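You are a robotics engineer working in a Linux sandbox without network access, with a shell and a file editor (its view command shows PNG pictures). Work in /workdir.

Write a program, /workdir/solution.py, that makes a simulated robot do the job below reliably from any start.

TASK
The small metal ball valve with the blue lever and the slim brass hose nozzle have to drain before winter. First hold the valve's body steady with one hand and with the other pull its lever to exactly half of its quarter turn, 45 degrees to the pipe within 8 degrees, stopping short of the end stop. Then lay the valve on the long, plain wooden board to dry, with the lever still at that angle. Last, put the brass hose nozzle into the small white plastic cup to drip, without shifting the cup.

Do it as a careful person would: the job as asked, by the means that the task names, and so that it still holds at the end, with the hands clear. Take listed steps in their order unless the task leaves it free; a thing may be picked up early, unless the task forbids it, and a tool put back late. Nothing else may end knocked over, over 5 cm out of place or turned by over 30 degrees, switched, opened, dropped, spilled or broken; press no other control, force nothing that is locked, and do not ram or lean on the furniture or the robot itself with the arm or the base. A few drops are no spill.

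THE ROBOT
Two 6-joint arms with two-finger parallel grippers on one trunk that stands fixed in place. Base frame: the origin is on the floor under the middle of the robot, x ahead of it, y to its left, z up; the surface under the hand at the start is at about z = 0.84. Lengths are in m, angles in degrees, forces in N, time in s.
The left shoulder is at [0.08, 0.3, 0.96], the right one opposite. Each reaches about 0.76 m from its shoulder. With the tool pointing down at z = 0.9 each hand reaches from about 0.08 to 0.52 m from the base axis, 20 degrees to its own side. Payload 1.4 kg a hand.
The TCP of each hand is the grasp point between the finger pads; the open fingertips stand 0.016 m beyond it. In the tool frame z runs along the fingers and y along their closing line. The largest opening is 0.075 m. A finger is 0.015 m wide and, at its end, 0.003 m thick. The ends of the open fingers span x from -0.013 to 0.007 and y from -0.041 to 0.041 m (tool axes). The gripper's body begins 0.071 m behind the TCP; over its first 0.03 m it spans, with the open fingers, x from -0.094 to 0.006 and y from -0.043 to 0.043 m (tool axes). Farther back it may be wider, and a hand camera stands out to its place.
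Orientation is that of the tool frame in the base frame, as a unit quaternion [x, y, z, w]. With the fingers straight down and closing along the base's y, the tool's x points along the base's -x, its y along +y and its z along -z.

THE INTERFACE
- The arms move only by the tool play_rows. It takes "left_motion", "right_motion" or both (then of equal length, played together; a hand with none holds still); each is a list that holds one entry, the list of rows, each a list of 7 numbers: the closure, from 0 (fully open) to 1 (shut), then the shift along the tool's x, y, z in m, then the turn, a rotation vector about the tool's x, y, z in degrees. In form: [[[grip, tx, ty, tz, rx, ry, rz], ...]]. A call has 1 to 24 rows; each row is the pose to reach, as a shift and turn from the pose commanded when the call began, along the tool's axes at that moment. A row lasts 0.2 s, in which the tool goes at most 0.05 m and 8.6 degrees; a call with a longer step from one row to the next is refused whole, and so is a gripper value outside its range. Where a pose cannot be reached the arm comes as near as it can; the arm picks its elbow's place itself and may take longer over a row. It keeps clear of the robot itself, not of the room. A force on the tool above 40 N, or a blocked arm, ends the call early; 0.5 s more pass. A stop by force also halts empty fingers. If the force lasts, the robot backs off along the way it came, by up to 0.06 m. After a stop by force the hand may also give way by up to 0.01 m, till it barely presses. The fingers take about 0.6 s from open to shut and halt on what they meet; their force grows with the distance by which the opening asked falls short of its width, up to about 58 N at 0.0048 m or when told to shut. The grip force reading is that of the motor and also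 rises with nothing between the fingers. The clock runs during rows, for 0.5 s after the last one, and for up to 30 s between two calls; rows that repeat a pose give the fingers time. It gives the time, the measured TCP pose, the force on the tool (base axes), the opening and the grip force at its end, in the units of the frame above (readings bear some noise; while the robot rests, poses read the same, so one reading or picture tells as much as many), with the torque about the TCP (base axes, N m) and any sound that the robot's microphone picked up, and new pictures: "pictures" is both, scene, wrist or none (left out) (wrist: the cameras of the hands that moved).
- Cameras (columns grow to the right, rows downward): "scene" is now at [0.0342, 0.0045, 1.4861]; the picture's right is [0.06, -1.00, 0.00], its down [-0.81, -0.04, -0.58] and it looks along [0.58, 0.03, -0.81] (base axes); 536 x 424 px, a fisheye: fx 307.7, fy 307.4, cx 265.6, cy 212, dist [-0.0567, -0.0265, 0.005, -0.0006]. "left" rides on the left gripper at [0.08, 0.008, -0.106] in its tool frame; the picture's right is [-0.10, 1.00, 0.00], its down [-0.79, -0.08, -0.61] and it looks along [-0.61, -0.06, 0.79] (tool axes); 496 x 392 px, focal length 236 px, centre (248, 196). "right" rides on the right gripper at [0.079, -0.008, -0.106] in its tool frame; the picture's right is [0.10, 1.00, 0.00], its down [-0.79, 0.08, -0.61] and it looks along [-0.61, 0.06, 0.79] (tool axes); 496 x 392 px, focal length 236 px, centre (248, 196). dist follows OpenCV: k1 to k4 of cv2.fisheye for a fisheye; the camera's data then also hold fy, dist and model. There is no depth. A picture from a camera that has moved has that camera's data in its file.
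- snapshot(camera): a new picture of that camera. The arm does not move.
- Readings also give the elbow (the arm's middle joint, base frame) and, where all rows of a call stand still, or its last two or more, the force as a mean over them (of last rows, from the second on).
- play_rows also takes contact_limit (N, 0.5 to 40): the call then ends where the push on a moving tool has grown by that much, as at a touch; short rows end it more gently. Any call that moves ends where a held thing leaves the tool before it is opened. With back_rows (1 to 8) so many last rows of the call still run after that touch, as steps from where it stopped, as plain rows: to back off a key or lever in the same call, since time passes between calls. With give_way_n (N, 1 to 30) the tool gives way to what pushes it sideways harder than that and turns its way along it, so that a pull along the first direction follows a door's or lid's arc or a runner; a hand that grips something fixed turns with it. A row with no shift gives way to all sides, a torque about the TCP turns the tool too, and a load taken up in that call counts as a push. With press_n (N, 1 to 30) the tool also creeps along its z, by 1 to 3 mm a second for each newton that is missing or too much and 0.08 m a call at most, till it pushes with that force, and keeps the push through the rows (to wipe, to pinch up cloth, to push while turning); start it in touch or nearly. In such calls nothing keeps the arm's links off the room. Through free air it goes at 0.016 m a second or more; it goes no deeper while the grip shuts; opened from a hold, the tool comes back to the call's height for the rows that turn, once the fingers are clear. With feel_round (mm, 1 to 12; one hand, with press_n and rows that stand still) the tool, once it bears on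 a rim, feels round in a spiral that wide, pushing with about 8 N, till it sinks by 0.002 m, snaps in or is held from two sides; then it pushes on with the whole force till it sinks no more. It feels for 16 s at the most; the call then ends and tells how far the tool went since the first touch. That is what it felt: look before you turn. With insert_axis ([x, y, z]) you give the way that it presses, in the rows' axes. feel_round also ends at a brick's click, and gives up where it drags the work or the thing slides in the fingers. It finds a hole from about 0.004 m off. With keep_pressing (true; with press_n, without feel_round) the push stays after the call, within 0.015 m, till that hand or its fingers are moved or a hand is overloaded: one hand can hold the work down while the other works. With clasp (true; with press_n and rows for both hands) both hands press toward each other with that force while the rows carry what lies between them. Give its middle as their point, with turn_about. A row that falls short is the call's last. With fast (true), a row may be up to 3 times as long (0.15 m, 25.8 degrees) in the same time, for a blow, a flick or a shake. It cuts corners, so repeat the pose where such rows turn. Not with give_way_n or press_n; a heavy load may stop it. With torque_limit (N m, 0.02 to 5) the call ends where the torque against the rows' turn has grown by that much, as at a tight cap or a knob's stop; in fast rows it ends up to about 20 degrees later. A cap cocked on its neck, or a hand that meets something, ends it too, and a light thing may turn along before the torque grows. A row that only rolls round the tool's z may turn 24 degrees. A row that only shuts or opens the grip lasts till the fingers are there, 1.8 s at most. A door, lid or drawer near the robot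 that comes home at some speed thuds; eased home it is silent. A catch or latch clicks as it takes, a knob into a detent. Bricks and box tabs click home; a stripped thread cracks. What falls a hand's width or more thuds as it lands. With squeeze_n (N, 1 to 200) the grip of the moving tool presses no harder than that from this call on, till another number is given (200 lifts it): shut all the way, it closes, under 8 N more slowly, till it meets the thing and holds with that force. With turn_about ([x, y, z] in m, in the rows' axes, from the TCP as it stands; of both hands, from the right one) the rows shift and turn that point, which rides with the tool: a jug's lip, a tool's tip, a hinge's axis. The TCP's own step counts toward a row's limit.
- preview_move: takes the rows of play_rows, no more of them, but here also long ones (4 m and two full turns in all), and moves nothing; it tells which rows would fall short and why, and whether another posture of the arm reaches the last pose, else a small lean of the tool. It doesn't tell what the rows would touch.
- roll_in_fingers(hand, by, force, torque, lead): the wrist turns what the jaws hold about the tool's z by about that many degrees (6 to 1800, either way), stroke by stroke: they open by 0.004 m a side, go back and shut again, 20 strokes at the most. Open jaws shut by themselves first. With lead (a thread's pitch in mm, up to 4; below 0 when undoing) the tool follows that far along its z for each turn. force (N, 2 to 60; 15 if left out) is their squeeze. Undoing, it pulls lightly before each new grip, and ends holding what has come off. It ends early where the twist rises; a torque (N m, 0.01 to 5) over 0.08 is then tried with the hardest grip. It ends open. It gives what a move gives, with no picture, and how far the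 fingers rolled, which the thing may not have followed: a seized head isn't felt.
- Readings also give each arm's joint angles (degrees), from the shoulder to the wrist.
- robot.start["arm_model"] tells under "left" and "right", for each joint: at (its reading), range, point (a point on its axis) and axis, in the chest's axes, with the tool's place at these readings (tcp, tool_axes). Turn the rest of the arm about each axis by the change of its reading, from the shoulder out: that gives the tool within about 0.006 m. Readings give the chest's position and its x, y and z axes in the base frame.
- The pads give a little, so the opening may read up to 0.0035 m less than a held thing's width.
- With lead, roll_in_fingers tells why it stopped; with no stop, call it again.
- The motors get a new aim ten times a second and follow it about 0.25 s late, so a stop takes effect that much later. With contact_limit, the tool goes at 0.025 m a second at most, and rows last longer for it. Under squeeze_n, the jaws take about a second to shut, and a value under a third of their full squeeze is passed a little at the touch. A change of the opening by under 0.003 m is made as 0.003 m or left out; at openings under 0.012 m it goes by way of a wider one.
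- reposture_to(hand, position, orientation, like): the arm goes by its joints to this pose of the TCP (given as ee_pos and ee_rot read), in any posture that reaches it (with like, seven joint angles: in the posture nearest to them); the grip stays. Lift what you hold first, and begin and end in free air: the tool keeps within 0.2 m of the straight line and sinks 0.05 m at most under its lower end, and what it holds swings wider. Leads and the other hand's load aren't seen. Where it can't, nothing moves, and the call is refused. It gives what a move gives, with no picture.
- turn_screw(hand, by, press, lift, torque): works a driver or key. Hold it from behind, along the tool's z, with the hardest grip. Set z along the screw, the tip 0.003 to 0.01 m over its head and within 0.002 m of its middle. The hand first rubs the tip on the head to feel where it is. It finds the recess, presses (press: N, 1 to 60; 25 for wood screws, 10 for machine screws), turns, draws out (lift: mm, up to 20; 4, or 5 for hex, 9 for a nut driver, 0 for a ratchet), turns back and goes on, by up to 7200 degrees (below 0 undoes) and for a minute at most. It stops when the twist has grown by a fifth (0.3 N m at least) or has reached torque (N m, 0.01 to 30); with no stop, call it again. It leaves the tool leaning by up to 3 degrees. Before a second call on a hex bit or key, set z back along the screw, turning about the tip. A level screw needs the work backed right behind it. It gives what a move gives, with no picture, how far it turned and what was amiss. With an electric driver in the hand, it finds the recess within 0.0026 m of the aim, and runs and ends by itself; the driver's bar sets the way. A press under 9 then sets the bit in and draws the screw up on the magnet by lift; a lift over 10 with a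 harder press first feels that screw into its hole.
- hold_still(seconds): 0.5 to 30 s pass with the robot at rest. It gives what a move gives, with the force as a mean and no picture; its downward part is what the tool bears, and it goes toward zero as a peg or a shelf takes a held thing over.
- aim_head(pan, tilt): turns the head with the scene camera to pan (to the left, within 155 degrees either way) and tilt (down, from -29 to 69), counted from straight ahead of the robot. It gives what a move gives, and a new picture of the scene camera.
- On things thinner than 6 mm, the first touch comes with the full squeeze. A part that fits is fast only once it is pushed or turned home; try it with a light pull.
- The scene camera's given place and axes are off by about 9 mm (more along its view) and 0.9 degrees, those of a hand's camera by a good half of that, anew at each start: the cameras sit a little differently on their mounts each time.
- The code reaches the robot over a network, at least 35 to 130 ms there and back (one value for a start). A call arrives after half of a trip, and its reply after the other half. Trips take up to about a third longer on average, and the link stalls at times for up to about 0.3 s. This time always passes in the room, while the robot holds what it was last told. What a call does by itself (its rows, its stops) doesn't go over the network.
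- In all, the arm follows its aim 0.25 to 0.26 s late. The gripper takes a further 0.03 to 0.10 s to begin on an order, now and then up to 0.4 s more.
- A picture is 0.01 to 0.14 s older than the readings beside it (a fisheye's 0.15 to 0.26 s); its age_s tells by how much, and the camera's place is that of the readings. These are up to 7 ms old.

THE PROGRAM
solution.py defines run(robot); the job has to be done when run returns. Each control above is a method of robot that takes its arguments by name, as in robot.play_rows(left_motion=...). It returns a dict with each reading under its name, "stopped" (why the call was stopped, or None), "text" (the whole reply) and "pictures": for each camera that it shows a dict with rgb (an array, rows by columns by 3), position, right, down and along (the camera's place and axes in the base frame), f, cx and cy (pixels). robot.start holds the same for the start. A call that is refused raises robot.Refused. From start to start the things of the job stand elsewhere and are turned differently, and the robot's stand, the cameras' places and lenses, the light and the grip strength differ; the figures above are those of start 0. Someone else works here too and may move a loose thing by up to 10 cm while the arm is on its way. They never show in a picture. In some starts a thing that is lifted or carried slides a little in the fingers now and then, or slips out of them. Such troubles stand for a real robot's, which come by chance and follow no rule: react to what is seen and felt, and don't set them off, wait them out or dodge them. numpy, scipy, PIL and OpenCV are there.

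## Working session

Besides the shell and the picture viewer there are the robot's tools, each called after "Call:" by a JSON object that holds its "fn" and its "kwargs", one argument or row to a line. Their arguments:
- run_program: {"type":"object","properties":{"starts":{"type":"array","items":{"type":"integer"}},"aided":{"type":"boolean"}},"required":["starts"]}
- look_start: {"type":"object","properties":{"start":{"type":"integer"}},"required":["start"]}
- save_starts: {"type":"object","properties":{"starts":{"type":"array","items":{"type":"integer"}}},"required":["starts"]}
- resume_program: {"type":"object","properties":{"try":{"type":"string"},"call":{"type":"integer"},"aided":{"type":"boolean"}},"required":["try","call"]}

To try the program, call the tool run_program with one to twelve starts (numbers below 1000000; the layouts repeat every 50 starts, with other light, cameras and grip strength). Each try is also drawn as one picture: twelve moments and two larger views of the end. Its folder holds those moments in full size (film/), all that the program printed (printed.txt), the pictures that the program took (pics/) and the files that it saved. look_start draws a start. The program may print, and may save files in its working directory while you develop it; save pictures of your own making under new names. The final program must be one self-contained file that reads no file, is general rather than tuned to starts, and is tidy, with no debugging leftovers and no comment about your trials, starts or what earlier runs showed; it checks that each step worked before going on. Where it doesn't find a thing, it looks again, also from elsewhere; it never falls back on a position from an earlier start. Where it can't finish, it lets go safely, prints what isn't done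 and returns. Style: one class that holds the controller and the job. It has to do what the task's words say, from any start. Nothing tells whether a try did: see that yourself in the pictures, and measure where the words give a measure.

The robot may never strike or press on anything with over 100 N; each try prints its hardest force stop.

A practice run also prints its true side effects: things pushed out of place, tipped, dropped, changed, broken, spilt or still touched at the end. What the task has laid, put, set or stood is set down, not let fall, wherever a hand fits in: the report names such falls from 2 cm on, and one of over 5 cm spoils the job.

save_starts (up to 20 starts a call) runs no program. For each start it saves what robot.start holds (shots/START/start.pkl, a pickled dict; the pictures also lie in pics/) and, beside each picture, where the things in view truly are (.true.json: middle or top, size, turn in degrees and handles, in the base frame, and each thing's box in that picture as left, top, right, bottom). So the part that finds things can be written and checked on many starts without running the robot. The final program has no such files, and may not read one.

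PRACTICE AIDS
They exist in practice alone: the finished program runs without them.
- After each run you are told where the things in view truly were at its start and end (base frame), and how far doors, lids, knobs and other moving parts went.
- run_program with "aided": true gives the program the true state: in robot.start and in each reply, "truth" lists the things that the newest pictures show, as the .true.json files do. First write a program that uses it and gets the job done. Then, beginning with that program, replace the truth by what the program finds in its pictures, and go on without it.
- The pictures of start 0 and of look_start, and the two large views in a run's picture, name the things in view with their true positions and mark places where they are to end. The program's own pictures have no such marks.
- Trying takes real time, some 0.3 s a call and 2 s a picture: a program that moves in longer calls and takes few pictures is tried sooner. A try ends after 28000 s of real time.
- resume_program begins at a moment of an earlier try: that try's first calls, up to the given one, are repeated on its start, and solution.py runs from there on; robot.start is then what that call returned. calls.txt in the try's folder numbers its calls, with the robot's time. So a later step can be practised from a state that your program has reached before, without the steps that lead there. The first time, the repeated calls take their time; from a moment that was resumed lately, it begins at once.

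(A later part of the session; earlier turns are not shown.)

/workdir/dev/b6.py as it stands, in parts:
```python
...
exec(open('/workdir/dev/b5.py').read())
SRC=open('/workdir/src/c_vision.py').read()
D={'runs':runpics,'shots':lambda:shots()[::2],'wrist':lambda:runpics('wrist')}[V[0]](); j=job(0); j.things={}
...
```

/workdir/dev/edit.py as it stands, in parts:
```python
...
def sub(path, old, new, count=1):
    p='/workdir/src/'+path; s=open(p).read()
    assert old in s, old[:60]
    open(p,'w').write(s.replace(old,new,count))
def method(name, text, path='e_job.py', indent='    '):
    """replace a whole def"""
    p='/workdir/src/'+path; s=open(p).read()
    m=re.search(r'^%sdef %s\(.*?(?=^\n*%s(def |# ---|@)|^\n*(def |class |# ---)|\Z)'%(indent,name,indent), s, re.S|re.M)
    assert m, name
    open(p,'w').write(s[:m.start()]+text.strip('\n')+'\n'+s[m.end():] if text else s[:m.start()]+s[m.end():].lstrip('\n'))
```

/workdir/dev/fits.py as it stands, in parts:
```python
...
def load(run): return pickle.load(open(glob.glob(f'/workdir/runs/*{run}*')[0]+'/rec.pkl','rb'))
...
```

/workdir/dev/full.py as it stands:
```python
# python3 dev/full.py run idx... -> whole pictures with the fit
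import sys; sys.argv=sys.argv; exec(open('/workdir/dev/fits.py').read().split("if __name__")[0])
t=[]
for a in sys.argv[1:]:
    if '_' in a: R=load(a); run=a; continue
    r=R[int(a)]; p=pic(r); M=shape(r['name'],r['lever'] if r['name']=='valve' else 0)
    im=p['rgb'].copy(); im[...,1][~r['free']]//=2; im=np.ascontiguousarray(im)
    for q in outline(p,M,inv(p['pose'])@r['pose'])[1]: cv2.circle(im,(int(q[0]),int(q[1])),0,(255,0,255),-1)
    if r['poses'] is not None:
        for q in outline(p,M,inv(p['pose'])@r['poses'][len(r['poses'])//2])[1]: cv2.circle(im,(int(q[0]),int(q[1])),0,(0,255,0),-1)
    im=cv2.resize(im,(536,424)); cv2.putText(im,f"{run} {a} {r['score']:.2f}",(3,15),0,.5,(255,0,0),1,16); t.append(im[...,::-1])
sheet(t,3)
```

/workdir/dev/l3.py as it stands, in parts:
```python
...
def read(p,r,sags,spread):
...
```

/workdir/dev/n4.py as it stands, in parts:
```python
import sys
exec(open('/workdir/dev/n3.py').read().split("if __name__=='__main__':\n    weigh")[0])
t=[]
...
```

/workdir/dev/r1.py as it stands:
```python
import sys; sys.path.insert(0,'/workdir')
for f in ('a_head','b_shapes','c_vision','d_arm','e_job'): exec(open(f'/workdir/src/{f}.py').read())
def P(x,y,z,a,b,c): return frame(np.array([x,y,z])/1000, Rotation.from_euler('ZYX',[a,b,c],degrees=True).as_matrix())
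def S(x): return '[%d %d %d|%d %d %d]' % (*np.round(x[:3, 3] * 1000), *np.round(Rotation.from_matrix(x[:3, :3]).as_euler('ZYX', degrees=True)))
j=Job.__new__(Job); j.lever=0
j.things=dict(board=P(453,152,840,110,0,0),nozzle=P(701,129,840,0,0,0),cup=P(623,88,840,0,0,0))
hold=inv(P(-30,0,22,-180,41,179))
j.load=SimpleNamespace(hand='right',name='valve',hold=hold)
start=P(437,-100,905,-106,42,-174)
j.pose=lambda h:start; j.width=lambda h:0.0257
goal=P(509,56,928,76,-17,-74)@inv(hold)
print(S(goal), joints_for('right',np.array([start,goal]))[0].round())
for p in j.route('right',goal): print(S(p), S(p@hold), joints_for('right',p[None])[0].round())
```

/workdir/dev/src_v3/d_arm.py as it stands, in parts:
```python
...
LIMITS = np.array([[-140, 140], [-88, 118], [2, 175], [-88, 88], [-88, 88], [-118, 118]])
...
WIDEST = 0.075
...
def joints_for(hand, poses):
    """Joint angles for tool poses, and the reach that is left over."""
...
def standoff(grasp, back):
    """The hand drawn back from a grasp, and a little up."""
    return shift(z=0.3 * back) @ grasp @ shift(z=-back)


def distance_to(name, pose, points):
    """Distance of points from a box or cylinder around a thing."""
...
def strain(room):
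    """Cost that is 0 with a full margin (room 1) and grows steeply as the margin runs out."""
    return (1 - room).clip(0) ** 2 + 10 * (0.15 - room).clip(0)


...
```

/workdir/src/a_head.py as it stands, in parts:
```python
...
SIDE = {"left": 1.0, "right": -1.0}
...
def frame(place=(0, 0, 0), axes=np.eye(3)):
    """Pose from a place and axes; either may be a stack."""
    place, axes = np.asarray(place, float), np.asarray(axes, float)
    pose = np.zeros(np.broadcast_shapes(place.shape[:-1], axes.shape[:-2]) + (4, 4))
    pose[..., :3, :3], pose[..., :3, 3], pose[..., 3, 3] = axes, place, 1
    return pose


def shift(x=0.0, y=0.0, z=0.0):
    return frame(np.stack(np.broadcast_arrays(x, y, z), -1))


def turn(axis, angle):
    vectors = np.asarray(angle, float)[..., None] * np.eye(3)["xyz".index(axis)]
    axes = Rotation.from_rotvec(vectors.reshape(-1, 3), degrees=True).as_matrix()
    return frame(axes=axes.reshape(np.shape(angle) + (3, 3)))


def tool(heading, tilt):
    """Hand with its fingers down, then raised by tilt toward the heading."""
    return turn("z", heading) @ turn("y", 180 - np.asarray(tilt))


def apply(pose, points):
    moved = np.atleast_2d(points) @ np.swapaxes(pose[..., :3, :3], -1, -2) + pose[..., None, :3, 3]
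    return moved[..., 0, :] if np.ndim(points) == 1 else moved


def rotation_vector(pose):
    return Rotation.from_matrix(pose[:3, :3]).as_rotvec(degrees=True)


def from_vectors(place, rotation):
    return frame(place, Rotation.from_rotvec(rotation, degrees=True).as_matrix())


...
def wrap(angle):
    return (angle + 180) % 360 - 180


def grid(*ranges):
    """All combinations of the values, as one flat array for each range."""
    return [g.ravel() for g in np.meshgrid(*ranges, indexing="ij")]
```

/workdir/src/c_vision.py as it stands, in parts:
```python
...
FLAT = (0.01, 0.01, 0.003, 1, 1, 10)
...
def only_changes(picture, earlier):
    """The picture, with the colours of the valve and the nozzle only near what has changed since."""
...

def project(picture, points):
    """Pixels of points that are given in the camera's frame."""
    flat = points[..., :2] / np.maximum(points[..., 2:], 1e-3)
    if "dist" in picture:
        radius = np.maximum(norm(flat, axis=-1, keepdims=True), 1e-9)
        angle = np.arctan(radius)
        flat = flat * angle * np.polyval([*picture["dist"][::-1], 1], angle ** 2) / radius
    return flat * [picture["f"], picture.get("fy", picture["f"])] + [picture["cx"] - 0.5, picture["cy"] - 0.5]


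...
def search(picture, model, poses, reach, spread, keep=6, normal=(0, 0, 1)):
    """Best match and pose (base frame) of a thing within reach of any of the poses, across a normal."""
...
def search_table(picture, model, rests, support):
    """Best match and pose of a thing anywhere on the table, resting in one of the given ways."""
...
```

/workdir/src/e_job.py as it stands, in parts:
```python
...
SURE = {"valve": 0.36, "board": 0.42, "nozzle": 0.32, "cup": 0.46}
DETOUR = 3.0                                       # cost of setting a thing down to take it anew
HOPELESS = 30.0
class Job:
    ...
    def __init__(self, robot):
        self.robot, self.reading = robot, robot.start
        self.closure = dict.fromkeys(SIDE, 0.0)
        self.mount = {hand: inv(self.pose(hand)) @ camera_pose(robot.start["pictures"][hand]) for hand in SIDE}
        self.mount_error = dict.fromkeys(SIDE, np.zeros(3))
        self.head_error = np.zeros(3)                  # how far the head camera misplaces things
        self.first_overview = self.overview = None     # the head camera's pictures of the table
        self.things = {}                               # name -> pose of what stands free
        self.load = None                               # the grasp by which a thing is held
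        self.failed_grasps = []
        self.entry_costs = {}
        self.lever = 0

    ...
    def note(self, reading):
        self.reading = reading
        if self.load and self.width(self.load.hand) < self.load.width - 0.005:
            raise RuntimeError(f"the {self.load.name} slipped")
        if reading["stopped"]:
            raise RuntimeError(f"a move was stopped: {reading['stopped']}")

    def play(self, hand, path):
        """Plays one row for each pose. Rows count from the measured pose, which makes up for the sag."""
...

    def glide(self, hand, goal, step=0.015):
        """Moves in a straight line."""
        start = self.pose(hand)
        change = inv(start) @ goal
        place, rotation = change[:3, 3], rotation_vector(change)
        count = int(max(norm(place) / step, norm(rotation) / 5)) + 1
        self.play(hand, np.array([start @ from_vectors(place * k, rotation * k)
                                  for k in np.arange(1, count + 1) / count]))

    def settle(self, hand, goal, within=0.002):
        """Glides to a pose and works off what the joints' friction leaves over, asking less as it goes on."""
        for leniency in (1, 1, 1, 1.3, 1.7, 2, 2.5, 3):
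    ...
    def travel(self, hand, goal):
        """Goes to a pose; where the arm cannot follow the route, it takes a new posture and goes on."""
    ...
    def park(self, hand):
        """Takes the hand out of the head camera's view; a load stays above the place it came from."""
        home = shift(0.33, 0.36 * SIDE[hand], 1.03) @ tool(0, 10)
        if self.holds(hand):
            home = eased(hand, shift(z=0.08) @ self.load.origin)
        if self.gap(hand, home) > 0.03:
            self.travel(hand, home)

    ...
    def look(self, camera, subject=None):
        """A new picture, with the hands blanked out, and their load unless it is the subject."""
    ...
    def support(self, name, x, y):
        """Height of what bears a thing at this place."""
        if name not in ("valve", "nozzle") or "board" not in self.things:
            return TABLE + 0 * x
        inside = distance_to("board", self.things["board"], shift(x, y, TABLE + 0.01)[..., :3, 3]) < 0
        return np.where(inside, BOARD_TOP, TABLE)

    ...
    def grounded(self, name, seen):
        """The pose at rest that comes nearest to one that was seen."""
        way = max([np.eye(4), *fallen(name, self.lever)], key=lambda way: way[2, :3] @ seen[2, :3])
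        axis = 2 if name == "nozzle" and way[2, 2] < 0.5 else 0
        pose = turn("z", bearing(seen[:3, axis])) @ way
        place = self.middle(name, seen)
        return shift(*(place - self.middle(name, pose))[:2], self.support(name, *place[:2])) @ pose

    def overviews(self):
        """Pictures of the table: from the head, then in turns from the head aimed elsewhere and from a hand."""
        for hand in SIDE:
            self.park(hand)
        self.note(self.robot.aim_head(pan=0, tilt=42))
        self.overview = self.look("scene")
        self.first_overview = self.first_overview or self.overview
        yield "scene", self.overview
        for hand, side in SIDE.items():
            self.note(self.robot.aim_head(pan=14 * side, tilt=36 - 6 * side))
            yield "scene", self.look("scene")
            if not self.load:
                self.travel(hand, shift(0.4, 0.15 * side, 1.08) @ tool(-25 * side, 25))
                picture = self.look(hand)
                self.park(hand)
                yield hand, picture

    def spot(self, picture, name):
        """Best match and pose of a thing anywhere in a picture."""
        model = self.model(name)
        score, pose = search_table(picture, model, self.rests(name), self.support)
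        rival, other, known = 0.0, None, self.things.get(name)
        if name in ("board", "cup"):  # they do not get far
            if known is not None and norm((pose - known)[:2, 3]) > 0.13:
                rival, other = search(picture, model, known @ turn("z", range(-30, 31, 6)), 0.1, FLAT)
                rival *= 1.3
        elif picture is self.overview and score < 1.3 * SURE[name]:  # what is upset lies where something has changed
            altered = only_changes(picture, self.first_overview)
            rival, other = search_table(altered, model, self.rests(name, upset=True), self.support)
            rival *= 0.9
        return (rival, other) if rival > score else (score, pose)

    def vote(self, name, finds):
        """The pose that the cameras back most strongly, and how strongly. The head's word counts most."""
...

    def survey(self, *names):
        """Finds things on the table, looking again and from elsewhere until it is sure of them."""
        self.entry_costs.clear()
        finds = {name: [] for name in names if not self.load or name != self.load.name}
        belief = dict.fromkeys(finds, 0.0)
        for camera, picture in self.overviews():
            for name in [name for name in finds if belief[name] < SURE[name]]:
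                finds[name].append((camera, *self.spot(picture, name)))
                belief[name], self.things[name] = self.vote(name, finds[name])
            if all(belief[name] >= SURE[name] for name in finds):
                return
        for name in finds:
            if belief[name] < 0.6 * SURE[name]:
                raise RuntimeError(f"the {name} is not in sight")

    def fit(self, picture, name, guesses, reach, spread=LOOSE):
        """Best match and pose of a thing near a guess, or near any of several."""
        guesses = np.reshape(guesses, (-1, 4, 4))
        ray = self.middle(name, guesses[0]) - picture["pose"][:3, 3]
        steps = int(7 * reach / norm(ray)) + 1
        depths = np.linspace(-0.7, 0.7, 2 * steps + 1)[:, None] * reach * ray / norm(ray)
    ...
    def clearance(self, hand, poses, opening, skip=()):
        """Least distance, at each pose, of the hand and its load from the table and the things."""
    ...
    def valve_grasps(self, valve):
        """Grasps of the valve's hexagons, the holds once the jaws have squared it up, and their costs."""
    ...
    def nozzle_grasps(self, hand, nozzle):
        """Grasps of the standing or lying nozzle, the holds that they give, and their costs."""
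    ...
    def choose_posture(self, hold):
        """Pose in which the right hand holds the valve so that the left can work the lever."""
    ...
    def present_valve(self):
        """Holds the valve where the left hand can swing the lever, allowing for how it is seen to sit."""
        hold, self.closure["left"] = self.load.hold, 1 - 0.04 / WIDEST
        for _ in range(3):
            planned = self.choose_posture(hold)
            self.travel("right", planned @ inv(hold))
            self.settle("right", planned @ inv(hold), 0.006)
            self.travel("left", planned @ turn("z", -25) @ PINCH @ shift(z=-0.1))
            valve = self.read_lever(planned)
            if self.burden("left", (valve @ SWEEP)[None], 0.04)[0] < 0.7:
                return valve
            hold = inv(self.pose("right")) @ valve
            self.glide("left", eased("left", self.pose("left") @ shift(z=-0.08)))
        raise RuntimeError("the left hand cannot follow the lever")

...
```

View /workdir/start0/pics/000_right.png

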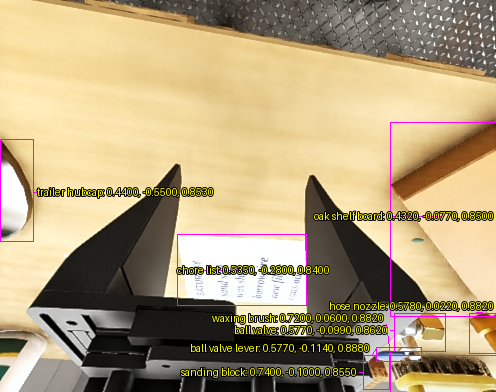

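```bash
cd /workdir && python3 dev/full.py 029_start11 15 22 11 && sed -n 420,470p runs/029_start12/log.txt | cut -c1-170
```

```text
    ~ DROP at row 2
       TRUE hose nozzle ([0.668, 0.116, 0.85], -32.0, 98)
    ! drain_nozzle/stand_nozzle: RuntimeError('the nozzle slipped')
> recover t=506 #275
  grip l 0.04
  travel l [330 360 1030|180 10 180] miss [-1, 3, 4] clear 176 #279
> drain_nozzle t=516 #279
  > nozzle_in_cup t=516 #279
    > survey cup t=516 #279
      fit69 cup 0.67 [636 173 841|0 0 0] d [-34, 13, 1]
    board[460 153 840|97 0 0] cup[636 173 840|0 0 0] valve[452 173 871|61 0 70]
  = nozzle_in_cup False
  > survey nozzle cup t=517 #281
    fit70 nozzle 0.19 [627 122 840|0 0 0] d [37, -38, 0]
    fit71 nozzle 0.45 [680 141 856|75 82 180] d [0, 21, 0]
    fit72 cup 0.67 [636 173 841|0 0 0] d [-34, 13, 1]
  board[460 153 840|97 0 0] cup[636 173 840|0 0 0] valve[452 173 871|61 0 70] nozzle[680 141 856|75 82 180]
  > pick nozzle t=518 #283
    choose_grasp <nozzle left c46.92 o75 - [-7 0 39|-27 22 -44]>
    travel l [632 163 938|115 50 180] miss [-1, 7, 4] clear 20 #284
    fit73 nozzle 0.05 [716 112 884|75 84 180] d [36, -30, 25]
    fit74 nozzle 0.06 [724 90 839|30 82 -179] d [17, -31, -11]
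    ! drain_nozzle/pick/find: RuntimeError('the nozzle is not where it was')
> recover t=526 #285
  grip l 0.075
  travel l [330 360 1030|180 10 180] miss [4, 3, 1] clear 173 #289
> drain_nozzle t=535 #289
  > nozzle_in_cup t=535 #289
    > survey cup t=535 #289
      fit75 cup 0.67 [636 173 841|0 0 0] d [-34, 13, 1]
    board[460 153 840|97 0 0] cup[636 173 840|0 0 0] valve[452 173 871|61 0 70] nozzle[680 141 856|75 82 180]
  = nozzle_in_cup False
  > survey nozzle cup t=536 #291
    fit76 nozzle 0.19 [627 122 840|0 0 0] d [37, -38, 0]
    fit77 nozzle 0.45 [680 142 856|75 82 180] d [0, 21, 0]
    fit78 cup 0.67 [636 173 841|0 0 0] d [-34, 13, 1]
  board[460 153 840|97 0 0] cup[636 173 840|0 0 0] valve[452 173 871|61 0 70] nozzle[680 142 856|75 82 180]
  > pick nozzle t=538 #293
    choose_grasp <nozzle left c46.83 o75 - [-7 0 39|-27 22 -44]>
    travel l [632 163 938|115 50 180] miss [-3, 5, 5] clear 21 #294
    fit79 nozzle 0.05 [714 118 886|75 84 180] d [34, -24, 27]
    fit80 nozzle 0.06 [726 96 841|30 82 -180] d [20, -26, -9]
    ! drain_nozzle/pick/find: RuntimeError('the nozzle is not where it was')
> recover t=545 #295
  grip l 0.075
  travel l [330 360 1030|180 10 180] miss [1, 0, 4] clear 175 #299
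> drain_nozzle t=554 #299
  > nozzle_in_cup t=554 #299
    > survey cup t=554 #299
      fit81 cup 0.66 [636 173 841|0 0 0] d [-34, 13, 1]
    board[460 153 840|97 0 0] cup[636 173 840|0 0 0] valve[452 173 871|61 0 70] nozzle[680 142 856|75 82 180]
```

View /workdir/pics/m.png

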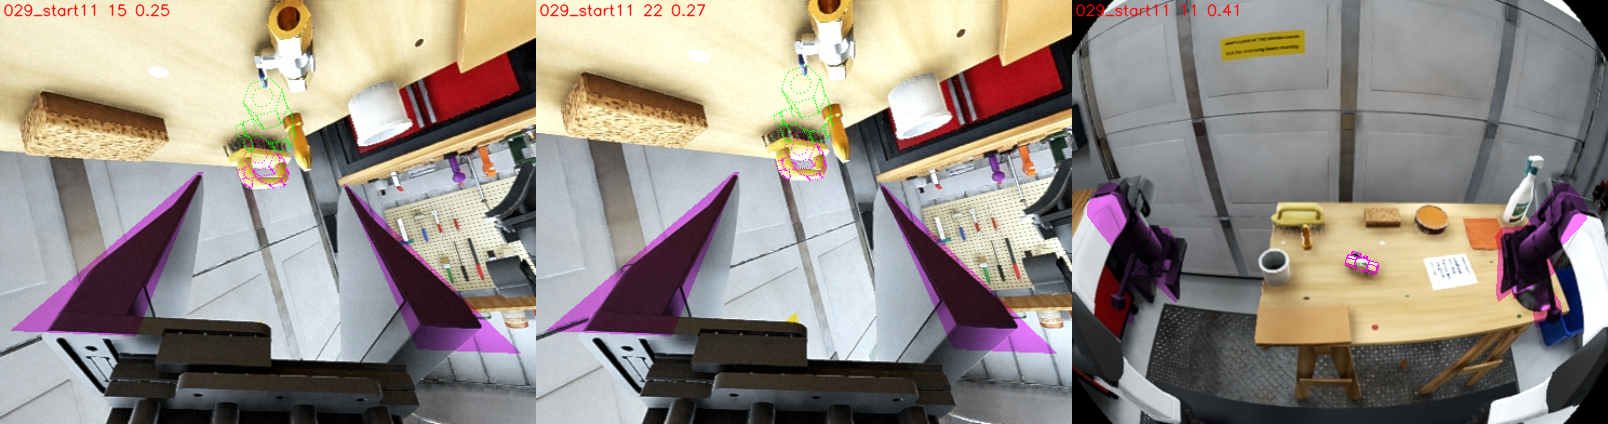

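```bash
cd /workdir && cat runs/031_start11/printed.txt | cut -c1-200 | head -40; cat runs/030_start16/printed.txt | cut -c1-200 | head -40; head -50 solution.py | cut -c1-160 | tail -5; tail -40 solution.py
```

```text
[0.5271, -0.1435, 0.8785] [6.2, 68.9, 0.0, 28.2, 83.6, 41.6, -42.0] [11.2, -1.3, 0.3] [-0.04, 0.1, -0.01] [[  6.2  69.   28.1  83.8  48.4 -42. ]] []
(array([[  7.34674427,  79.7254089 ,  13.75      ,  89.48399859,
         50.07439752, -40.11633146]]), array([-0.01341154]))
[0.5286, -0.1384, 0.8619] [6.7, 75.1, 0.0, 19.9, 87.0, 41.1, -41.2] [7.3, -0.4, -2.9] [-0.05, 0.09, 0.02] [[  6.7  76.   18.2  87.9  48.9 -41.3]] ['right hand out of reach, approached as far as the ar
[0.5278, -0.1351, 0.8626] [6.8, 76.2, 0.0, 17.9, 88.0, 40.4, -40.9] [3.8, 0.2, -3.0] [0.06, 0.14, 0.03] [[  6.8  76.8  16.7  88.7  49.6 -40.9]] ['right hand out of reach, approached as far as the arm 
[0.5453, -0.1327, 0.8904] [6.9, 73.8, 0.0, 15.7, 85.7, 40.4, -40.7] [-0.9, -0.4, 3.4] [-0.09, -0.09, -0.01] [[  6.9  72.6  18.   84.4  49.5 -40.6]] ['right hand out of reach, approached as far as the 
[0.539, -0.1327, 0.8837] [6.9, 73.8, 0.0, 17.3, 86.2, 40.3, -40.6] [-2.9, -1.4, 2.3] [-0.11, -0.17, -0.02] [[  6.9  73.2  18.7  85.4  49.7 -40.6]] ['right hand out of reach, approached as far as the a
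[0.5307, -0.1339, 0.8788] [6.6, 75.9, 0.0, 15.2, 89.4, 39.2, -39.7] [-1.2, -3.0, 6.8] [-0.08, -0.19, -0.04] [[  6.6  76.6  13.8  90.1  50.7 -39.6]] ['right hand out of reach, approached as far as the 
t: 235.0
left_ee_pos: [0.3309, 0.3605, 1.0323]
left_ee_rot: [0.0, 0.996, -0.007, 0.091]
left_wrist_force: [-0.1, -0.2, -0.1]
left_moment: [-0.02, 0.02, -0.01]
left_gripper_width: 0.0338
left_gripper_force: 0.1
left_joint angles: [-12.5, 2.5, 0.0, 89.1, 78.3, 87.0, -12.2]
left_elbow: [0.0911, 0.307, 1.2239]
right_ee_pos: [0.6631, -0.0023, 0.9311]
right_ee_rot: [-0.409, 0.752, 0.285, 0.431]
right_wrist_force: [8.9, 2.4, 0.7]
right_moment: [-0.01, 0.07, 0.01]
right_gripper_width: 0.0746
right_gripper_force: 0.1
right_joint angles: [18.6, 70.3, 0.0, 24.0, 31.7, 52.5, -18.9]
right_elbow: [0.3149, -0.2141, 1.0489]
right joints allow a turn about the tool's z of: [0.0, -100.0]
chest position: [-0.0, 0.0004, 0.9601]
chest axes: [[1.0, 0.0, 0.0], [0.0, 1.0, 0.0], [0.0, 0.0, 1.0]]
head pan, tilt: [0.0, 42.0]
stops so far: 1
stopped in row 2 (right hand): the arm was blocked; the commanded pose is now the measured one
t: 236.0
left_ee_pos: [0.3309, 0.3605, 1.0323]
left_ee_rot: [0.0, 0.996, -0.007, 0.091]
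left_wrist_force: [-1.0, 0.3, 0.4]
left_mean force: [0.12, -0.09, -0.32]
left_moment: [0.01, -0.05, 0.02]
left_gripper_width: 0.0338
left_gripper_force: 0.0
left_joint angles: [-12.5, 2.5, 0.0, 89.1, 78.3, 87.0, -12.2]
left_elbow: [0.0911, 0.307, 1.2239]
right_ee_pos: [0.6619, -0.0028, 0.9271]
right_ee_rot: [-0.409, 0.754, 0.287, 0.427]
right_wrist_force: [7.5, 2.3, 0.1]
right_mean force: [7.94, 2.26, 0.49]
right_moment: [-0.02, 0.07, -0.01]
right_gripper_width: 0.0746
right_gripper_force: 0.0
    return turn("z", heading) @ turn("y", 180 - np.asarray(tilt))


def apply(pose, points):
    moved = np.atleast_2d(points) @ np.swapaxes(pose[..., :3, :3], -1, -2) + pose[..., None, :3, 3]

    def attempt(self, step):
        """Tries a step until it works. Returns what went wrong if it never does."""
        for number in range(8):
            try:
                return step()
            except (RuntimeError, self.robot.Refused) as error:
                trouble = error
            for _ in range(3):
                with suppress(RuntimeError, self.robot.Refused):
                    self.recover(keep=number % 2 == 0)
                    break
        return trouble

    def run(self):
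        steps = {"checking the cameras": self.calibrate,
                 "setting the lever and laying the valve on the board": self.drain_valve,
                 "putting the nozzle into the cup": self.drain_nozzle}
        for number, step in enumerate(steps.values()):
            trouble = self.attempt(step)
            if trouble:
                print(f"Not done: {'; '.join(list(steps)[number:])} ({trouble}).")
                return
        print("Done.")


def run(robot):
    Job(robot).run()

def run(robot):
    j=Job.__new__(Job); j.robot=robot; j.reading=robot.start; j.load=None; j.closure=dict(left=0.,right=0.)
    def P(x,y,z,a,b,c): return frame(np.array([x,y,z])/1000, Rotation.from_euler('ZYX',[a,b,c],degrees=True).as_matrix())
    def tell():
        r=j.reading; print(r['right_ee_pos'],r['right_joint angles'],r['right_wrist_force'],r['right_moment'],joints_for('right',j.pose('right')[None])[0].round(1), [l[:200] for l in r['text'].split('\n') if 'short' in l])
    tell()
    goal=P(539,-128,854,-145,27,136); print(joints_for('right',goal[None]))
    robot.snapshot(camera='right'); robot.snapshot(camera='scene')
    for k in range(5):
        j.glide('right',goal); tell(); robot.snapshot(camera='right')
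    robot.snapshot(camera='scene')
```

```bash
cd /workdir && sed -n 110,175p runs/029_start11/log.txt | cut -c1-170; cat runs/029_start11/calls.txt | sed -n 30,40p | cut -c1-250; ls runs/029_start11/pics | head -40; ls runs/029_start11/film
```

```text
    fit32 valve 0.17 [497 413 840|91 0 0] d [-13, 13, 0]
    fit33 valve 0.40 [549 -71 861|68 0 105] d [-26, 2, 0]
    fit34 nozzle 0.38 [644 77 840|0 0 0] d [-27, -83, 0]
    fit35 cup 0.55 [538 151 841|0 0 0] d [28, -9, 1]
  board[381 73 840|93 0 0] nozzle[643 77 840|0 0 0] cup[538 151 840|0 0 0] valve[549 -71 861|68 0 105]
  > pick valve t=130 #58
    choose_grasp <valve right c0.95 o75 D [-31 9 19|-134 21 -89]>
    travel r [548 -170 948|-151 34 144] miss [-3, -7, 4] clear 77 #59
    fit36 valve 0.27 [587 -35 887|66 3 104] d [38, 35, 22]
    fit37 valve 0.30 [579 -58 887|89 0 106] d [23, 22, 7]
    ! drain_valve/pick/find: RuntimeError('the valve is not where it was')
> recover t=142 #60
  grip r 0.075
  travel r [330 -360 1030|180 10 180] miss [-1, 1, -2] clear 170 #64
> drain_valve t=152 #64
  > survey board valve nozzle cup t=152 #64
    fit38 board 0.62 [381 73 839|93 0 0] d [31, -7, -1]
    fit39 valve 0.17 [497 413 840|91 0 0] d [-13, 13, 0]
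    fit40 valve 0.41 [549 -71 861|68 0 105] d [-26, 2, 0]
    fit41 nozzle 0.38 [644 77 840|0 0 0] d [-26, -83, 0]
    fit42 cup 0.55 [538 151 841|0 0 0] d [28, -9, 1]
  board[381 73 840|93 0 0] nozzle[644 77 840|0 0 0] cup[538 151 840|0 0 0] valve[549 -71 861|68 0 105]
  > pick valve t=154 #66
    choose_grasp <valve right c0.95 o75 D [-31 9 19|-134 21 -89]>
    travel r [547 -170 948|-151 34 144] miss [-2, -6, 8] clear 81 #67
    fit43 valve 0.29 [587 -46 881|60 3 107] d [36, 22, 14]
    fit44 valve 0.28 [589 -42 879|59 2 107] d [30, 30, -1]
    ! drain_valve/pick/find: RuntimeError('the valve is not where it was')
> recover t=166 #68
  grip r 0.075
  travel r [330 -360 1030|180 10 180] miss [4, -1, 3] clear 175 #72
> drain_valve t=176 #72
  > survey board valve nozzle cup t=176 #72
    fit45 board 0.62 [381 73 839|93 0 0] d [31, -7, -1]
    fit46 valve 0.16 [497 412 840|91 0 0] d [-13, 12, 0]
    fit47 valve 0.40 [549 -71 861|68 0 105] d [-26, 2, 0]
    fit48 nozzle 0.38 [644 77 840|0 0 0] d [-27, -83, 0]
    fit49 cup 0.55 [538 151 841|0 0 0] d [28, -9, 1]
  board[381 73 840|93 0 0] nozzle[643 77 840|0 0 0] cup[538 151 840|0 0 0] valve[549 -71 861|68 0 105]
  > pick valve t=177 #74
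    choose_grasp <valve right c0.95 o75 D [-31 9 19|-134 21 -89]>
    travel r [547 -170 948|-151 34 144] miss [-4, -8, 7] clear 80 #75
    fit50 valve 0.57 [515 -70 839|70 6 110] d [-34, 1, -28]
    = find [515 -70 839|70 6 110]
    head_error [0.025, 0.009, 0.0] [514 -71 861|70 0 105]
    choose_grasp <valve right c0.85 o75 D [-31 9 19|-133 14 -97]>
    > take <valve right c0.85 o75 D [-31 9 19|-133 14 -97]> [515 -70 839|70 6 110] t=190 #76
      travel r [528 -144 892|-143 31 140] miss [-1, 1, -13] clear 1 #77
      fit51 valve 0.49 [526 -73 834|71 7 115] d [10, -2, -7]
      head_error [0.015, 0.011, 0.0] [524 -74 861|71 0 105]
      ~ right hand out of reach, approached as far as the arm can: row 2 (row 2: joint 4 at its end (1 is at the shoulder); short by 0.01 m and 1.0 degrees)
      ~ right hand out of reach, approached as far as the arm can: row 1 (row 1: joint 4 at its end (1 is at the shoulder); short by 0.008 m and 1.0 degrees)
      ~ right hand out of reach, approached as far as the arm can: row 1 (row 1: joint 4 at its end (1 is at the shoulder); short by 0.007 m and 1.0 degrees)
      ~ right hand out of reach, approached as far as the arm can: row 1 (row 1: joint 4 at its end (1 is at the shoulder); short by 0.006 m and 2.0 degrees)
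      ~ right hand out of reach, approached as far as the arm can: row 1 (row 1: joint 4 at its end (1 is at the shoulder); short by 0.004 m and 1.0 degrees)
      ~ right hand out of reach, approached as far as the arm can: row 1 (row 1: joint 4 at its end (1 is at the shoulder); short by 0.007 m and 1.0 degrees)
      ~ right hand out of reach, approached as far as the arm can: row 1 (row 1: joint 4 at its end (1 is at the shoulder); short by 0.006 m and 1.0 degrees)
      settle r [539 -128 854|-145 27 136] miss [18, -5, 35] clear 14 #86
      fit52 valve 0.04 [515 -76 826|71 7 115] d [-11, -3, -8]
      ! drain_valve/pick/take: RuntimeError('the valve is not where it was')
> recover t=199 #87
  grip r 0.0745
  ~ STOP stopped in row 7 (right hand): the arm was blocked (hand on something outside); the commanded pose is now the measured one
  ! recover: RuntimeError('a move was stopped: stopped in row 7 (right hand): the arm was blocked (hand on something outside); the commanded pose is now the measured one'
> recover t=204 #90
  grip r 0.075
30 46.2 s play_rows
31 48.9 s play_rows
32 54.1 s play_rows
33 55.3 s aim_head
34 55.5 s snapshot
35 70.2 s play_rows
36 70.3 s snapshot
37 73.1 s hold_still
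38 74.6 s play_rows
39 76.8 s play_rows
40 80.3 s play_rows
000_left.json
000_left.png
000_right.json
000_right.png
000_scene.json
000_scene.png
002_left.json
002_left.png
004_left.json
004_left.png
008_right.json
008_right.png
010_right.json
010_right.png
013_right.json
013_right.png
015_scene.json
015_scene.png
016_scene.json
016_scene.png
019_right.json
019_right.png
021_right.json
021_right.png
023_right.json
023_right.png
025_right.json
025_right.png
029_right.json
029_right.png
040_scene.json
040_scene.png
041_scene.json
041_scene.png
044_right.json
044_right.png
050_scene.json
050_scene.png
051_scene.json
051_scene.png
00_0s.png
01_17s.png
02_40s.png
03_55s.png
04_81s.png
05_101s.png
06_125s.png
07_142s.png
08_166s.png
09_177s.png
10_215s.png
11_238s.png
```

```bash
cd /workdir && for r in 016_start9 020_start0 020_start9 026_start10 026_start13 028_start10 020_start7; do echo == $r; grep -n -E "TRUE (hose nozzle|ball valve \(|mixing)|slipped|left the tool" runs/$r/log.txt | cut -c1-130 | awk '{k=$0; sub(/^[0-9]+: */,"",k); print k}' | grep -B2 -A3 -E "left the tool|slipped" | head -24; done
```

```text
== 016_start9
TRUE hose nozzle ([0.6, 0.059, 0.883], -106.0, 0)
TRUE hose nozzle ([0.601, 0.059, 0.883], -106.0, 1)
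~ STOP stopped in row 7 (left hand): the held thing left the tool; the commanded pose is now the measured one
TRUE hose nozzle ([0.633, -0.006, 0.85], -161.0, 98)
! pick: RuntimeError('the nozzle slipped')
! drain_nozzle: RuntimeError('the nozzle slipped')
== 020_start0
TRUE ball valve ([0.43, -0.296, 0.862], -99.0, 0)
TRUE ball valve ([0.437, -0.296, 0.862], -87.0, 0)
~ STOP stopped in row 6 (right hand): the held thing left the tool; the commanded pose is now the measured one
TRUE ball valve ([0.435, -0.294, 0.862], -92.0, 0)
! drain_valve/pick/take: RuntimeError('the valve slipped')
TRUE ball valve ([0.439, -0.294, 0.862], -85.0, 1)
TRUE ball valve ([0.437, -0.294, 0.898], -85.0, 2)
TRUE ball valve ([0.54, -0.194, 0.922], -5.0, 10)
--
TRUE ball valve ([0.442, -0.072, 0.882], 57.0, 0)
TRUE hose nozzle ([0.578, 0.022, 0.883], -46.0, 0)
~ STOP stopped in row 7 (left hand): the held thing left the tool; the commanded pose is now the measured one
TRUE hose nozzle ([0.581, 0.025, 0.882], -30.0, 0)
! drain_nozzle/pick/take: RuntimeError('the nozzle slipped')
TRUE hose nozzle ([0.581, 0.025, 0.883], -30.0, 0)
TRUE hose nozzle ([0.575, 0.028, 0.912], -32.0, 1)
! drain_nozzle/pick/take: RuntimeError('the nozzle slipped')
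TRUE hose nozzle ([0.576, 0.028, 0.913], -32.0, 1)
TRUE hose nozzle ([0.577, 0.027, 0.894], -32.0, 1)
TRUE hose nozzle ([0.578, 0.027, 0.883], -32.0, 1)
== 020_start9
TRUE ball valve ([0.494, -0.063, 0.862], 94.0, 1)
TRUE ball valve ([0.49, -0.064, 0.895], 94.0, 6)
~ STOP stopped in row 4 (right hand): the held thing left the tool; the commanded pose is now the measured one
TRUE ball valve ([0.529, -0.093, 0.856], 78.0, 103)
! drain_valve/set_lever/travel: RuntimeError('the valve slipped')
TRUE ball valve ([0.529, -0.093, 0.856], 78.0, 105)
TRUE ball valve ([0.533, -0.093, 0.857], 62.0, 87)
TRUE ball valve ([0.531, -0.096, 0.888], 62.0, 88)
== 026_start10
TRUE ball valve ([0.45, -0.048, 0.862], 65.0, 1)
TRUE ball valve ([0.442, -0.052, 0.891], 65.0, 4)
~ STOP stopped in row 7 (right hand): the held thing left the tool; the commanded pose is now the measured one
TRUE ball valve ([0.44, -0.101, 0.862], 98.0, 0)
! drain_valve/set_lever/travel: RuntimeError('the valve slipped')
TRUE ball valve ([0.44, -0.101, 0.862], 97.0, 1)
TRUE ball valve ([0.434, -0.111, 0.872], 96.0, 7)
TRUE ball valve ([0.439, -0.115, 0.864], 101.0, 7)
~ STOP stopped in row 1 (right hand): the held thing left the tool; the commanded pose is now the measured one
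TRUE ball valve ([0.44, -0.111, 0.862], 109.0, 0)
! drain_valve/set_lever/travel: RuntimeError('the valve slipped')
TRUE ball valve ([0.445, -0.111, 0.862], 98.0, 0)
TRUE ball valve ([0.44, -0.113, 0.892], 98.0, 2)
TRUE ball valve ([0.516, 0.035, 0.977], 76.0, 70)
== 026_start13
TRUE ball valve ([0.465, 0.103, 0.882], 48.0, 0)
TRUE ball valve ([0.465, 0.103, 0.883], 48.0, 2)
~ STOP stopped in row 7 (right hand): the held thing left the tool; the commanded pose is now the measured one
TRUE ball valve ([0.455, 0.095, 0.882], 49.0, 0)
! drain_valve/pick/take: RuntimeError('the valve slipped')
TRUE ball valve ([0.457, 0.093, 0.883], 42.0, 2)
TRUE ball valve ([0.452, 0.088, 0.923], 42.0, 2)
TRUE ball valve ([0.552, 0.066, 0.946], 100.0, 77)
== 028_start10
TRUE ball valve ([0.456, -0.073, 0.862], 66.0, 0)
TRUE ball valve ([0.448, -0.078, 0.889], 66.0, 4)
~ STOP stopped in row 8 (right hand): the held thing left the tool; the commanded pose is now the measured one
TRUE ball valve ([0.538, -0.21, 0.862], 1.0, 0)
! drain_valve/set_lever/present_valve/travel: RuntimeError('the valve slipped')
TRUE ball valve ([0.538, -0.21, 0.863], 2.0, 0)
TRUE ball valve ([0.526, -0.213, 0.894], 2.0, 3)
~ STOP stopped in row 9 (right hand): the held thing left the tool; the commanded pose is now the measured one
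TRUE ball valve ([0.576, -0.249, 0.856], 3.0, 105)
! drain_valve/set_lever/present_valve/travel: RuntimeError('the valve slipped')
== 020_start7
```

```bash
cd /workdir && rm -rf dev/src_v4 && cp -r src dev/src_v4 && cat > /tmp/ed1.py <<'EOF'
import sys; sys.path.insert(0,'/workdir/dev')
from edit import *
sub('c_vision.py','''def project(picture, points):''','''def discounted(picture, name, places):
    """The picture, with a thing's colour made weaker around places where it was sought in vain."""
    colour = picture["colour"][name]
    for place in places:
        middle = project(picture, apply(inv(picture["pose"]), place)).round().astype(int).tolist()
        colour = colour * cv2.circle(np.ones_like(colour), middle, 18, 0.5, -1)
    return dict(picture, colour={name: colour})


def project(picture, points):''')
sub('e_job.py','''        self.failed_grasps = []
''','''        self.failed_grasps = []
        self.false_leads = {name: [] for name in SURE}
''')
method('glide','''
    def glide(self, hand, goal, step=0.015):
        """Moves in a straight line, more slowly where the joints have far to go."""
        start = self.pose(hand)
        change = inv(start) @ goal
        place, rotation = change[:3, 3], rotation_vector(change)
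        swing = np.ptp(joints_for(hand, np.array([start, goal]))[0][:, :3], axis=0).max()
        count = int(max(norm(place) / step, norm(rotation) / 5, swing / 3)) + 1
        self.play(hand, np.array([start @ from_vectors(place * k, rotation * k)
                                  for k in np.arange(1, count + 1) / count]))
''')
method('overviews','''
    def overviews(self):
        """Pictures of the table from the head, aimed straight ahead and then elsewhere."""
        for hand in SIDE:
            self.park(hand)
        self.note(self.robot.aim_head(pan=0, tilt=42))
        self.overview = self.look("scene")
        self.first_overview = self.first_overview or self.overview
        yield self.overview
        for side in SIDE.values():
            self.note(self.robot.aim_head(pan=14 * side, tilt=36 - 6 * side))
            yield self.look("scene")
''')
method('spot','''
    def spot(self, picture, name):
        """Best match and pose of a thing anywhere in a picture of the head's."""
        model, leads, known = self.model(name), self.false_leads[name], self.things.get(name)
        score, pose = search_table(discounted(picture, name, leads), model, self.rests(name), self.support)
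        rival, other = 0.0, None
        if name in ("board", "cup"):  # they do not get far
            if known is not None and norm((pose - known)[:2, 3]) > 0.13:
                rival, other = search(picture, model, known @ turn("z", range(-30, 31, 6)), 0.1, FLAT)
                rival *= 1.3
        elif picture is self.overview and score < 1.3 * SURE[name]:  # what is upset shows as a change
            altered = discounted(only_changes(picture, self.first_overview), name, leads)
            rival, other = search_table(altered, model, self.rests(name, upset=True), self.support)
            rival *= 0.9
        return (rival, other) if rival > score else (score, pose)
''')
method('vote','''
    def inspect(self, name, former):
        """Whether a hand's camera finds a thing: where the head saw it, where it was, or behind the cup."""
        places = [self.middle(name, pose) for pose in (self.things[name], former) if pose is not None]
        if name in ("valve", "nozzle") and "cup" in self.things:
            places.append(self.things["cup"][:3, 3] * [1.1, 1.1, 1] + [0, 0, 0.015])
        places = [place for k, place in enumerate(places) if all(norm(place - other) > 0.04 for other in places[:k])]
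        for views in zip(*(self.choose_views(name, place) for place in places)):
            for place, (hand, pose) in zip(places, views):
                self.closure[hand] = 0.0
                self.travel(hand, pose)
                score, seen = self.seek(self.look(hand), name, place, 0.065)
                self.park(hand)
                if score > 0.42:
                    self.things[name] = self.grounded(name, seen)
                    return True
        self.false_leads[name].append(places[0])
        return False
''')
method('survey','''
    def survey(self, *names):
        """Finds things on the table. What the head is not sure of, or sees upset, a hand looks at."""
        self.entry_costs.clear()
        former = dict(self.things)
        belief = {name: 0.0 for name in names if not self.load or name != self.load.name}
        for picture in self.overviews():
            for name in [name for name in belief if belief[name] < SURE[name]]:
                score, pose = self.spot(picture, name)
                if score >= belief[name]:
                    belief[name], self.things[name] = score, self.grounded(name, pose)
            if all(belief[name] >= SURE[name] for name in belief):
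                break
        for name in belief:
            doubtful = belief[name] < SURE[name] or self.things[name][2, 2] < 0.5 or self.false_leads[name]
            if doubtful and not self.load and self.inspect(name, former.get(name)):
                self.false_leads[name].clear()
            elif belief[name] < 0.6 * SURE[name]:
                raise RuntimeError(f"the {name} is not in sight")
''')
method('find','''
    def seek(self, picture, name, place, reach):
        """Best match and pose of a thing that rests in any way near a place."""
        x, y = place[:2]
        rests = shift(x, y, self.support(name, x, y)) @ (self.rests(name) + self.rests(name, upset=True))
        return self.fit(picture, name, rests, reach)

    def find(self, hand, name):
        """Pose of a thing near its known place, from a hand's camera. It may rest otherwise than thought."""
        picture, known = self.look(hand), self.things[name]
        score, pose = self.fit(picture, name, known, 0.055)
        if score < 0.55:
            rival, other = self.seek(picture, name, self.middle(name, known), 0.04)
            if 0.9 * rival > score:
                score, pose = rival, other
        if score < 0.35:
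            self.false_leads[name].append(self.middle(name, known))
            raise RuntimeError(f"the {name} is not where it was")
        self.false_leads[name].clear()
        return pose
''')
method('burden','''
    def burden(self, hand, moves, opening, skip=(), skew=np.eye(4)):
        """Cost of each sequence of poses, by how near it comes to the arm's limits and to things.

        The skew takes true poses to those that the arm has to be asked for.
        """
        angles, spare = joints_for(hand, skew @ moves)
        room = np.minimum(angles - LIMITS[:, 0], LIMITS[:, 1] - angles)
        room[..., 3::2] *= np.cos(np.radians(angles[..., 4:5])).clip(0.4)  # a swung wrist needs more of these
        cost = strain(room.min((-2, -1)) / 13) + strain(spare.min(-1) / 0.02 - 0.15)
        usable = cost < 8
        if usable.any():
            cost[usable] += 2 * strain(self.clearance(hand, moves[usable], opening, skip).min(-1) / 0.025)
        return np.where(usable, cost, cost + HOPELESS)

    def choose_views(self, name, place):
        """Two hands and poses for seeing a place from above, past the other things and from different sides."""
        side, slant, roll = grid(range(0, 360, 20), (20, 35, 50), range(0, 360, 30))
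        aim = np.array([0, -0.05, 0.24])
        cameras = frame(place) @ tool(side, slant) @ turn("z", roll) @ frame(-aim)
        rays = apply(cameras, np.linspace(0.3, 0.85, 8)[:, None] * aim)
        hidden = sum(strain(distance_to(other, pose, rays).min(-1) / 0.03)
                     for other, pose in self.things.items() if other not in (name, "board"))
        poses = np.array([cameras @ inv(self.mount[hand]) for hand in SIDE])
        cost = np.array([self.burden(hand, each[:, None], WIDEST) for hand, each in zip(SIDE, poses)])
        cost += hidden + slant / 50 + abs(wrap(roll - 90)) / 300
        for _ in range(2):
            by, k = np.unravel_index(cost.argmin(), cost.shape)
            yield list(SIDE)[by], poses[by, k]
            cost += 2 * (norm((cameras - cameras[k])[:, :3, 3], axis=1) < 0.12)
''')
method('choose_grasp','''
    def choose_grasp(self, name, pose, **sights):
        """The best grasp of a thing at this pose, given where a hand sees it. If direct, the job can go on from it."""
        options = []
        for hand in ("right",) if name == "valve" else SIDE:
            found = self.valve_grasps(pose) if name == "valve" else self.nozzle_grasps(hand, pose)
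            grasps, holds, rest, extra, onward = found
            moves = np.stack([grasps, standoff(grasps, 0.055), shift(z=0.025) @ grasps], 1)
            skew = sights.get(hand, pose) @ inv(pose)
            shunned = sum(1.5 * (norm((grasps - failed) * [1, 1, 1, 8], axis=(1, 2)) < 0.35)
                          for by, failed in self.failed_grasps if by == hand)
            for opening in (WIDEST, 0.052):
                cost = self.burden(hand, moves, opening, (name,), skew) + extra + onward + shunned
                if opening < WIDEST:
                    cost += 0.3 + 3 * extra
                k = cost.argmin()
                options.append(SimpleNamespace(name=name, hand=hand, cost=cost[k], pose=inv(pose) @ grasps[k],
                                               opening=opening, hold=holds[k], rest=rest, direct=onward[k] < DETOUR))
        return min(options, key=lambda option: option.cost)
''')
sub('e_job.py','''        for _ in range(3):
            planned = self.choose_posture(hold)''','''        for bearable in (0.7, 1.5, 3):
            planned = self.choose_posture(hold)''')
sub('e_job.py','''0.04)[0] < 0.7:''','''0.04)[0] < bearable:''')
EOF
python3 /tmp/ed1.py && python3 - <<'EOF'
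exec(open('/workdir/dev/r1.py').read().split("j=Job")[0])
# roll of the natural camera posture
m=frame([0.079,-0.008,-0.106],Rotation.from_matrix(np.column_stack([[0.10,1,0],[-0.79,0.08,-0.61],[-0.61,0.06,0.79]])).as_matrix())
print(rotation_vector(inv(tool(0,38))@tool(0,0)@m))
EOF
```

```text
[-2.44451962  2.95441441 85.43141565]
```

```bash
cd /workdir && grep -n "def " src/e_job.py | tr '\n' ' ' | cut -c1-2500 && sed -n '/def take/,/def carry/p' src/e_job.py
```

```text
16:    def __init__(self, robot): 32:    def pose(self, hand): 36:    def width(self, hand): 39:    def holds(self, hand): 42:    def gap(self, hand, goal): 47:    def note(self, reading): 54:    def play(self, hand, path): 65:    def reposture(self, hand, goal): 73:    def glide(self, hand, goal, step=0.015): 83:    def settle(self, hand, goal, within=0.002): 92:    def route(self, hand, goal): 114:    def travel(self, hand, goal): 124:    def grip(self, hand, opening): 128:    def park(self, hand): 136:    def lower(self, goal): 155:    def model(self, name): 158:    def middle(self, name, pose): 161:    def look(self, camera, subject=None): 180:    def calibrate(self): 196:    def support(self, name, x, y): 203:    def rests(self, name, upset=False): 209:    def grounded(self, name, seen): 217:    def overviews(self): 229:    def spot(self, picture, name): 244:    def inspect(self, name, former): 262:    def survey(self, *names): 281:    def fit(self, picture, name, guesses, reach, spread=LOOSE): 290:    def sight(self, picture, name, guesses, reach=0.015, spread=LOOSE, least=0.28): 297:    def seek(self, picture, name, place, reach): 303:    def find(self, hand, name): 317:    def relocate(self, name, seen): 326:    def confirm_cup(self): 332:    def nozzle_in_cup(self): 342:    def clearance(self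, hand, poses, opening, skip=()): 354:    def burden(self, hand, moves, opening, skip=(), skew=np.eye(4)): 368:    def choose_views(self, name, place): 384:    def valve_grasps(self, valve): 398:    def nozzle_grasps(self, hand, nozzle): 419:    def choose_grasp(self, name, pose, **sights): 438:    def choose_nudge(self): 459:    def choose_entry(self, hand, hold): 471:    def choose_spot(self): 492:    def choose_posture(self, hold): 509:    def choose_rest(self): 525:    def check_hold(self): 536:    def put(self, rests): 546:    def nudge(self, path): 558:    def take(self, grasp, seen): 579:    def pick(self, name): 598:    def fetch(self, name): 612:    def carry(self, rest): 618:    def set_down(self, rest): 624:    def let_go(self, hand, wider, back=0.05): 633:    def recover(self, keep): 655:    def read_lever(self, valve): 671:    def present_valve(self): 686:    def pull_lever(self, valve, lift, slack): 705:    def set_lever(self): 723:    def lay_valve(self): 732:    def drain_valve(self): 738:    def stand_nozzle(self): 757:    def drain_nozzle(self): 766:    def attempt(self, step): 779:    def run(self): 791:def run(robot): 
    def take(self, grasp, seen):
        """Closes in on a thing by sight, grips it and lifts it."""
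        name, hand = grasp.name, grasp.hand
        self.failed_grasps.append((hand, self.things[name] @ grasp.pose))
        self.closure[hand] = 1 - grasp.opening / WIDEST
        self.travel(hand, standoff(seen @ grasp.pose, 0.05))
        for back, reach, spread in ((0.025, 0.025, LOOSE), (0, 0.02, NEAR), (0, 0.012, NEAR)):
            seen = self.sight(self.look(hand), name, seen, reach, spread, least=0.35)
            self.relocate(name, seen)
            self.settle(hand, seen @ grasp.pose @ shift(z=-back), 0.003)
        if self.gap(hand, seen @ grasp.pose) > 0.025 or norm((self.pose(hand) - seen @ grasp.pose)[:3, 3]) > 0.01:
            raise RuntimeError(f"the hand does not get to the {name}")
        self.grip(hand, 0)
        if not 0.011 < self.width(hand) < 0.031:
            raise RuntimeError(f"the fingers missed the {name}")
        self.failed_grasps.clear()
        self.load, grasp.origin, grasp.width = grasp, self.pose(hand), self.width(hand)
        grasp.level = self.middle(name, seen)[2] - self.middle(name, self.things.pop(name))[2]
        self.glide(hand, shift(z=0.05) @ self.pose(hand), step=0.008)
        self.check_hold()

    def pick(self, name):
        """Takes a thing up, or only turns it where that makes for a much better grasp."""
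        grasp = self.choose_grasp(name, self.things[name])
        hand, self.closure[grasp.hand] = grasp.hand, 0.0
        self.travel(hand, eased(hand, standoff(self.things[name] @ grasp.pose, 0.085)))
        seen = self.find(hand, name)
        self.relocate(name, seen)
        grasp = self.choose_grasp(name, self.things[name])
        if name == "valve" and grasp.cost > DETOUR + 1.5 and self.things[name][2, 2] > 0.5:
            cost, path = self.choose_nudge()
            if cost < grasp.cost:
                return self.nudge(path)
        if grasp.cost > HOPELESS:
            raise RuntimeError(f"the {name} is out of reach")
        if grasp.hand != hand:
            self.park(hand)
            seen = self.things[name]
        self.take(grasp, seen)

    def fetch(self, name):
        """Gets a thing into a grasp that suits the job, setting it down on the way if need be."""
        for _ in range(5):
            if not self.load:
                self.pick(name)
            if self.load and self.load.direct:
                return
            if self.load:
                spot = self.choose_spot()
                self.carry(spot)
                self.set_down(spot)
            self.survey(name)
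        raise RuntimeError(f"no good grasp of the {name} was found")

    def carry(self, rest):
```

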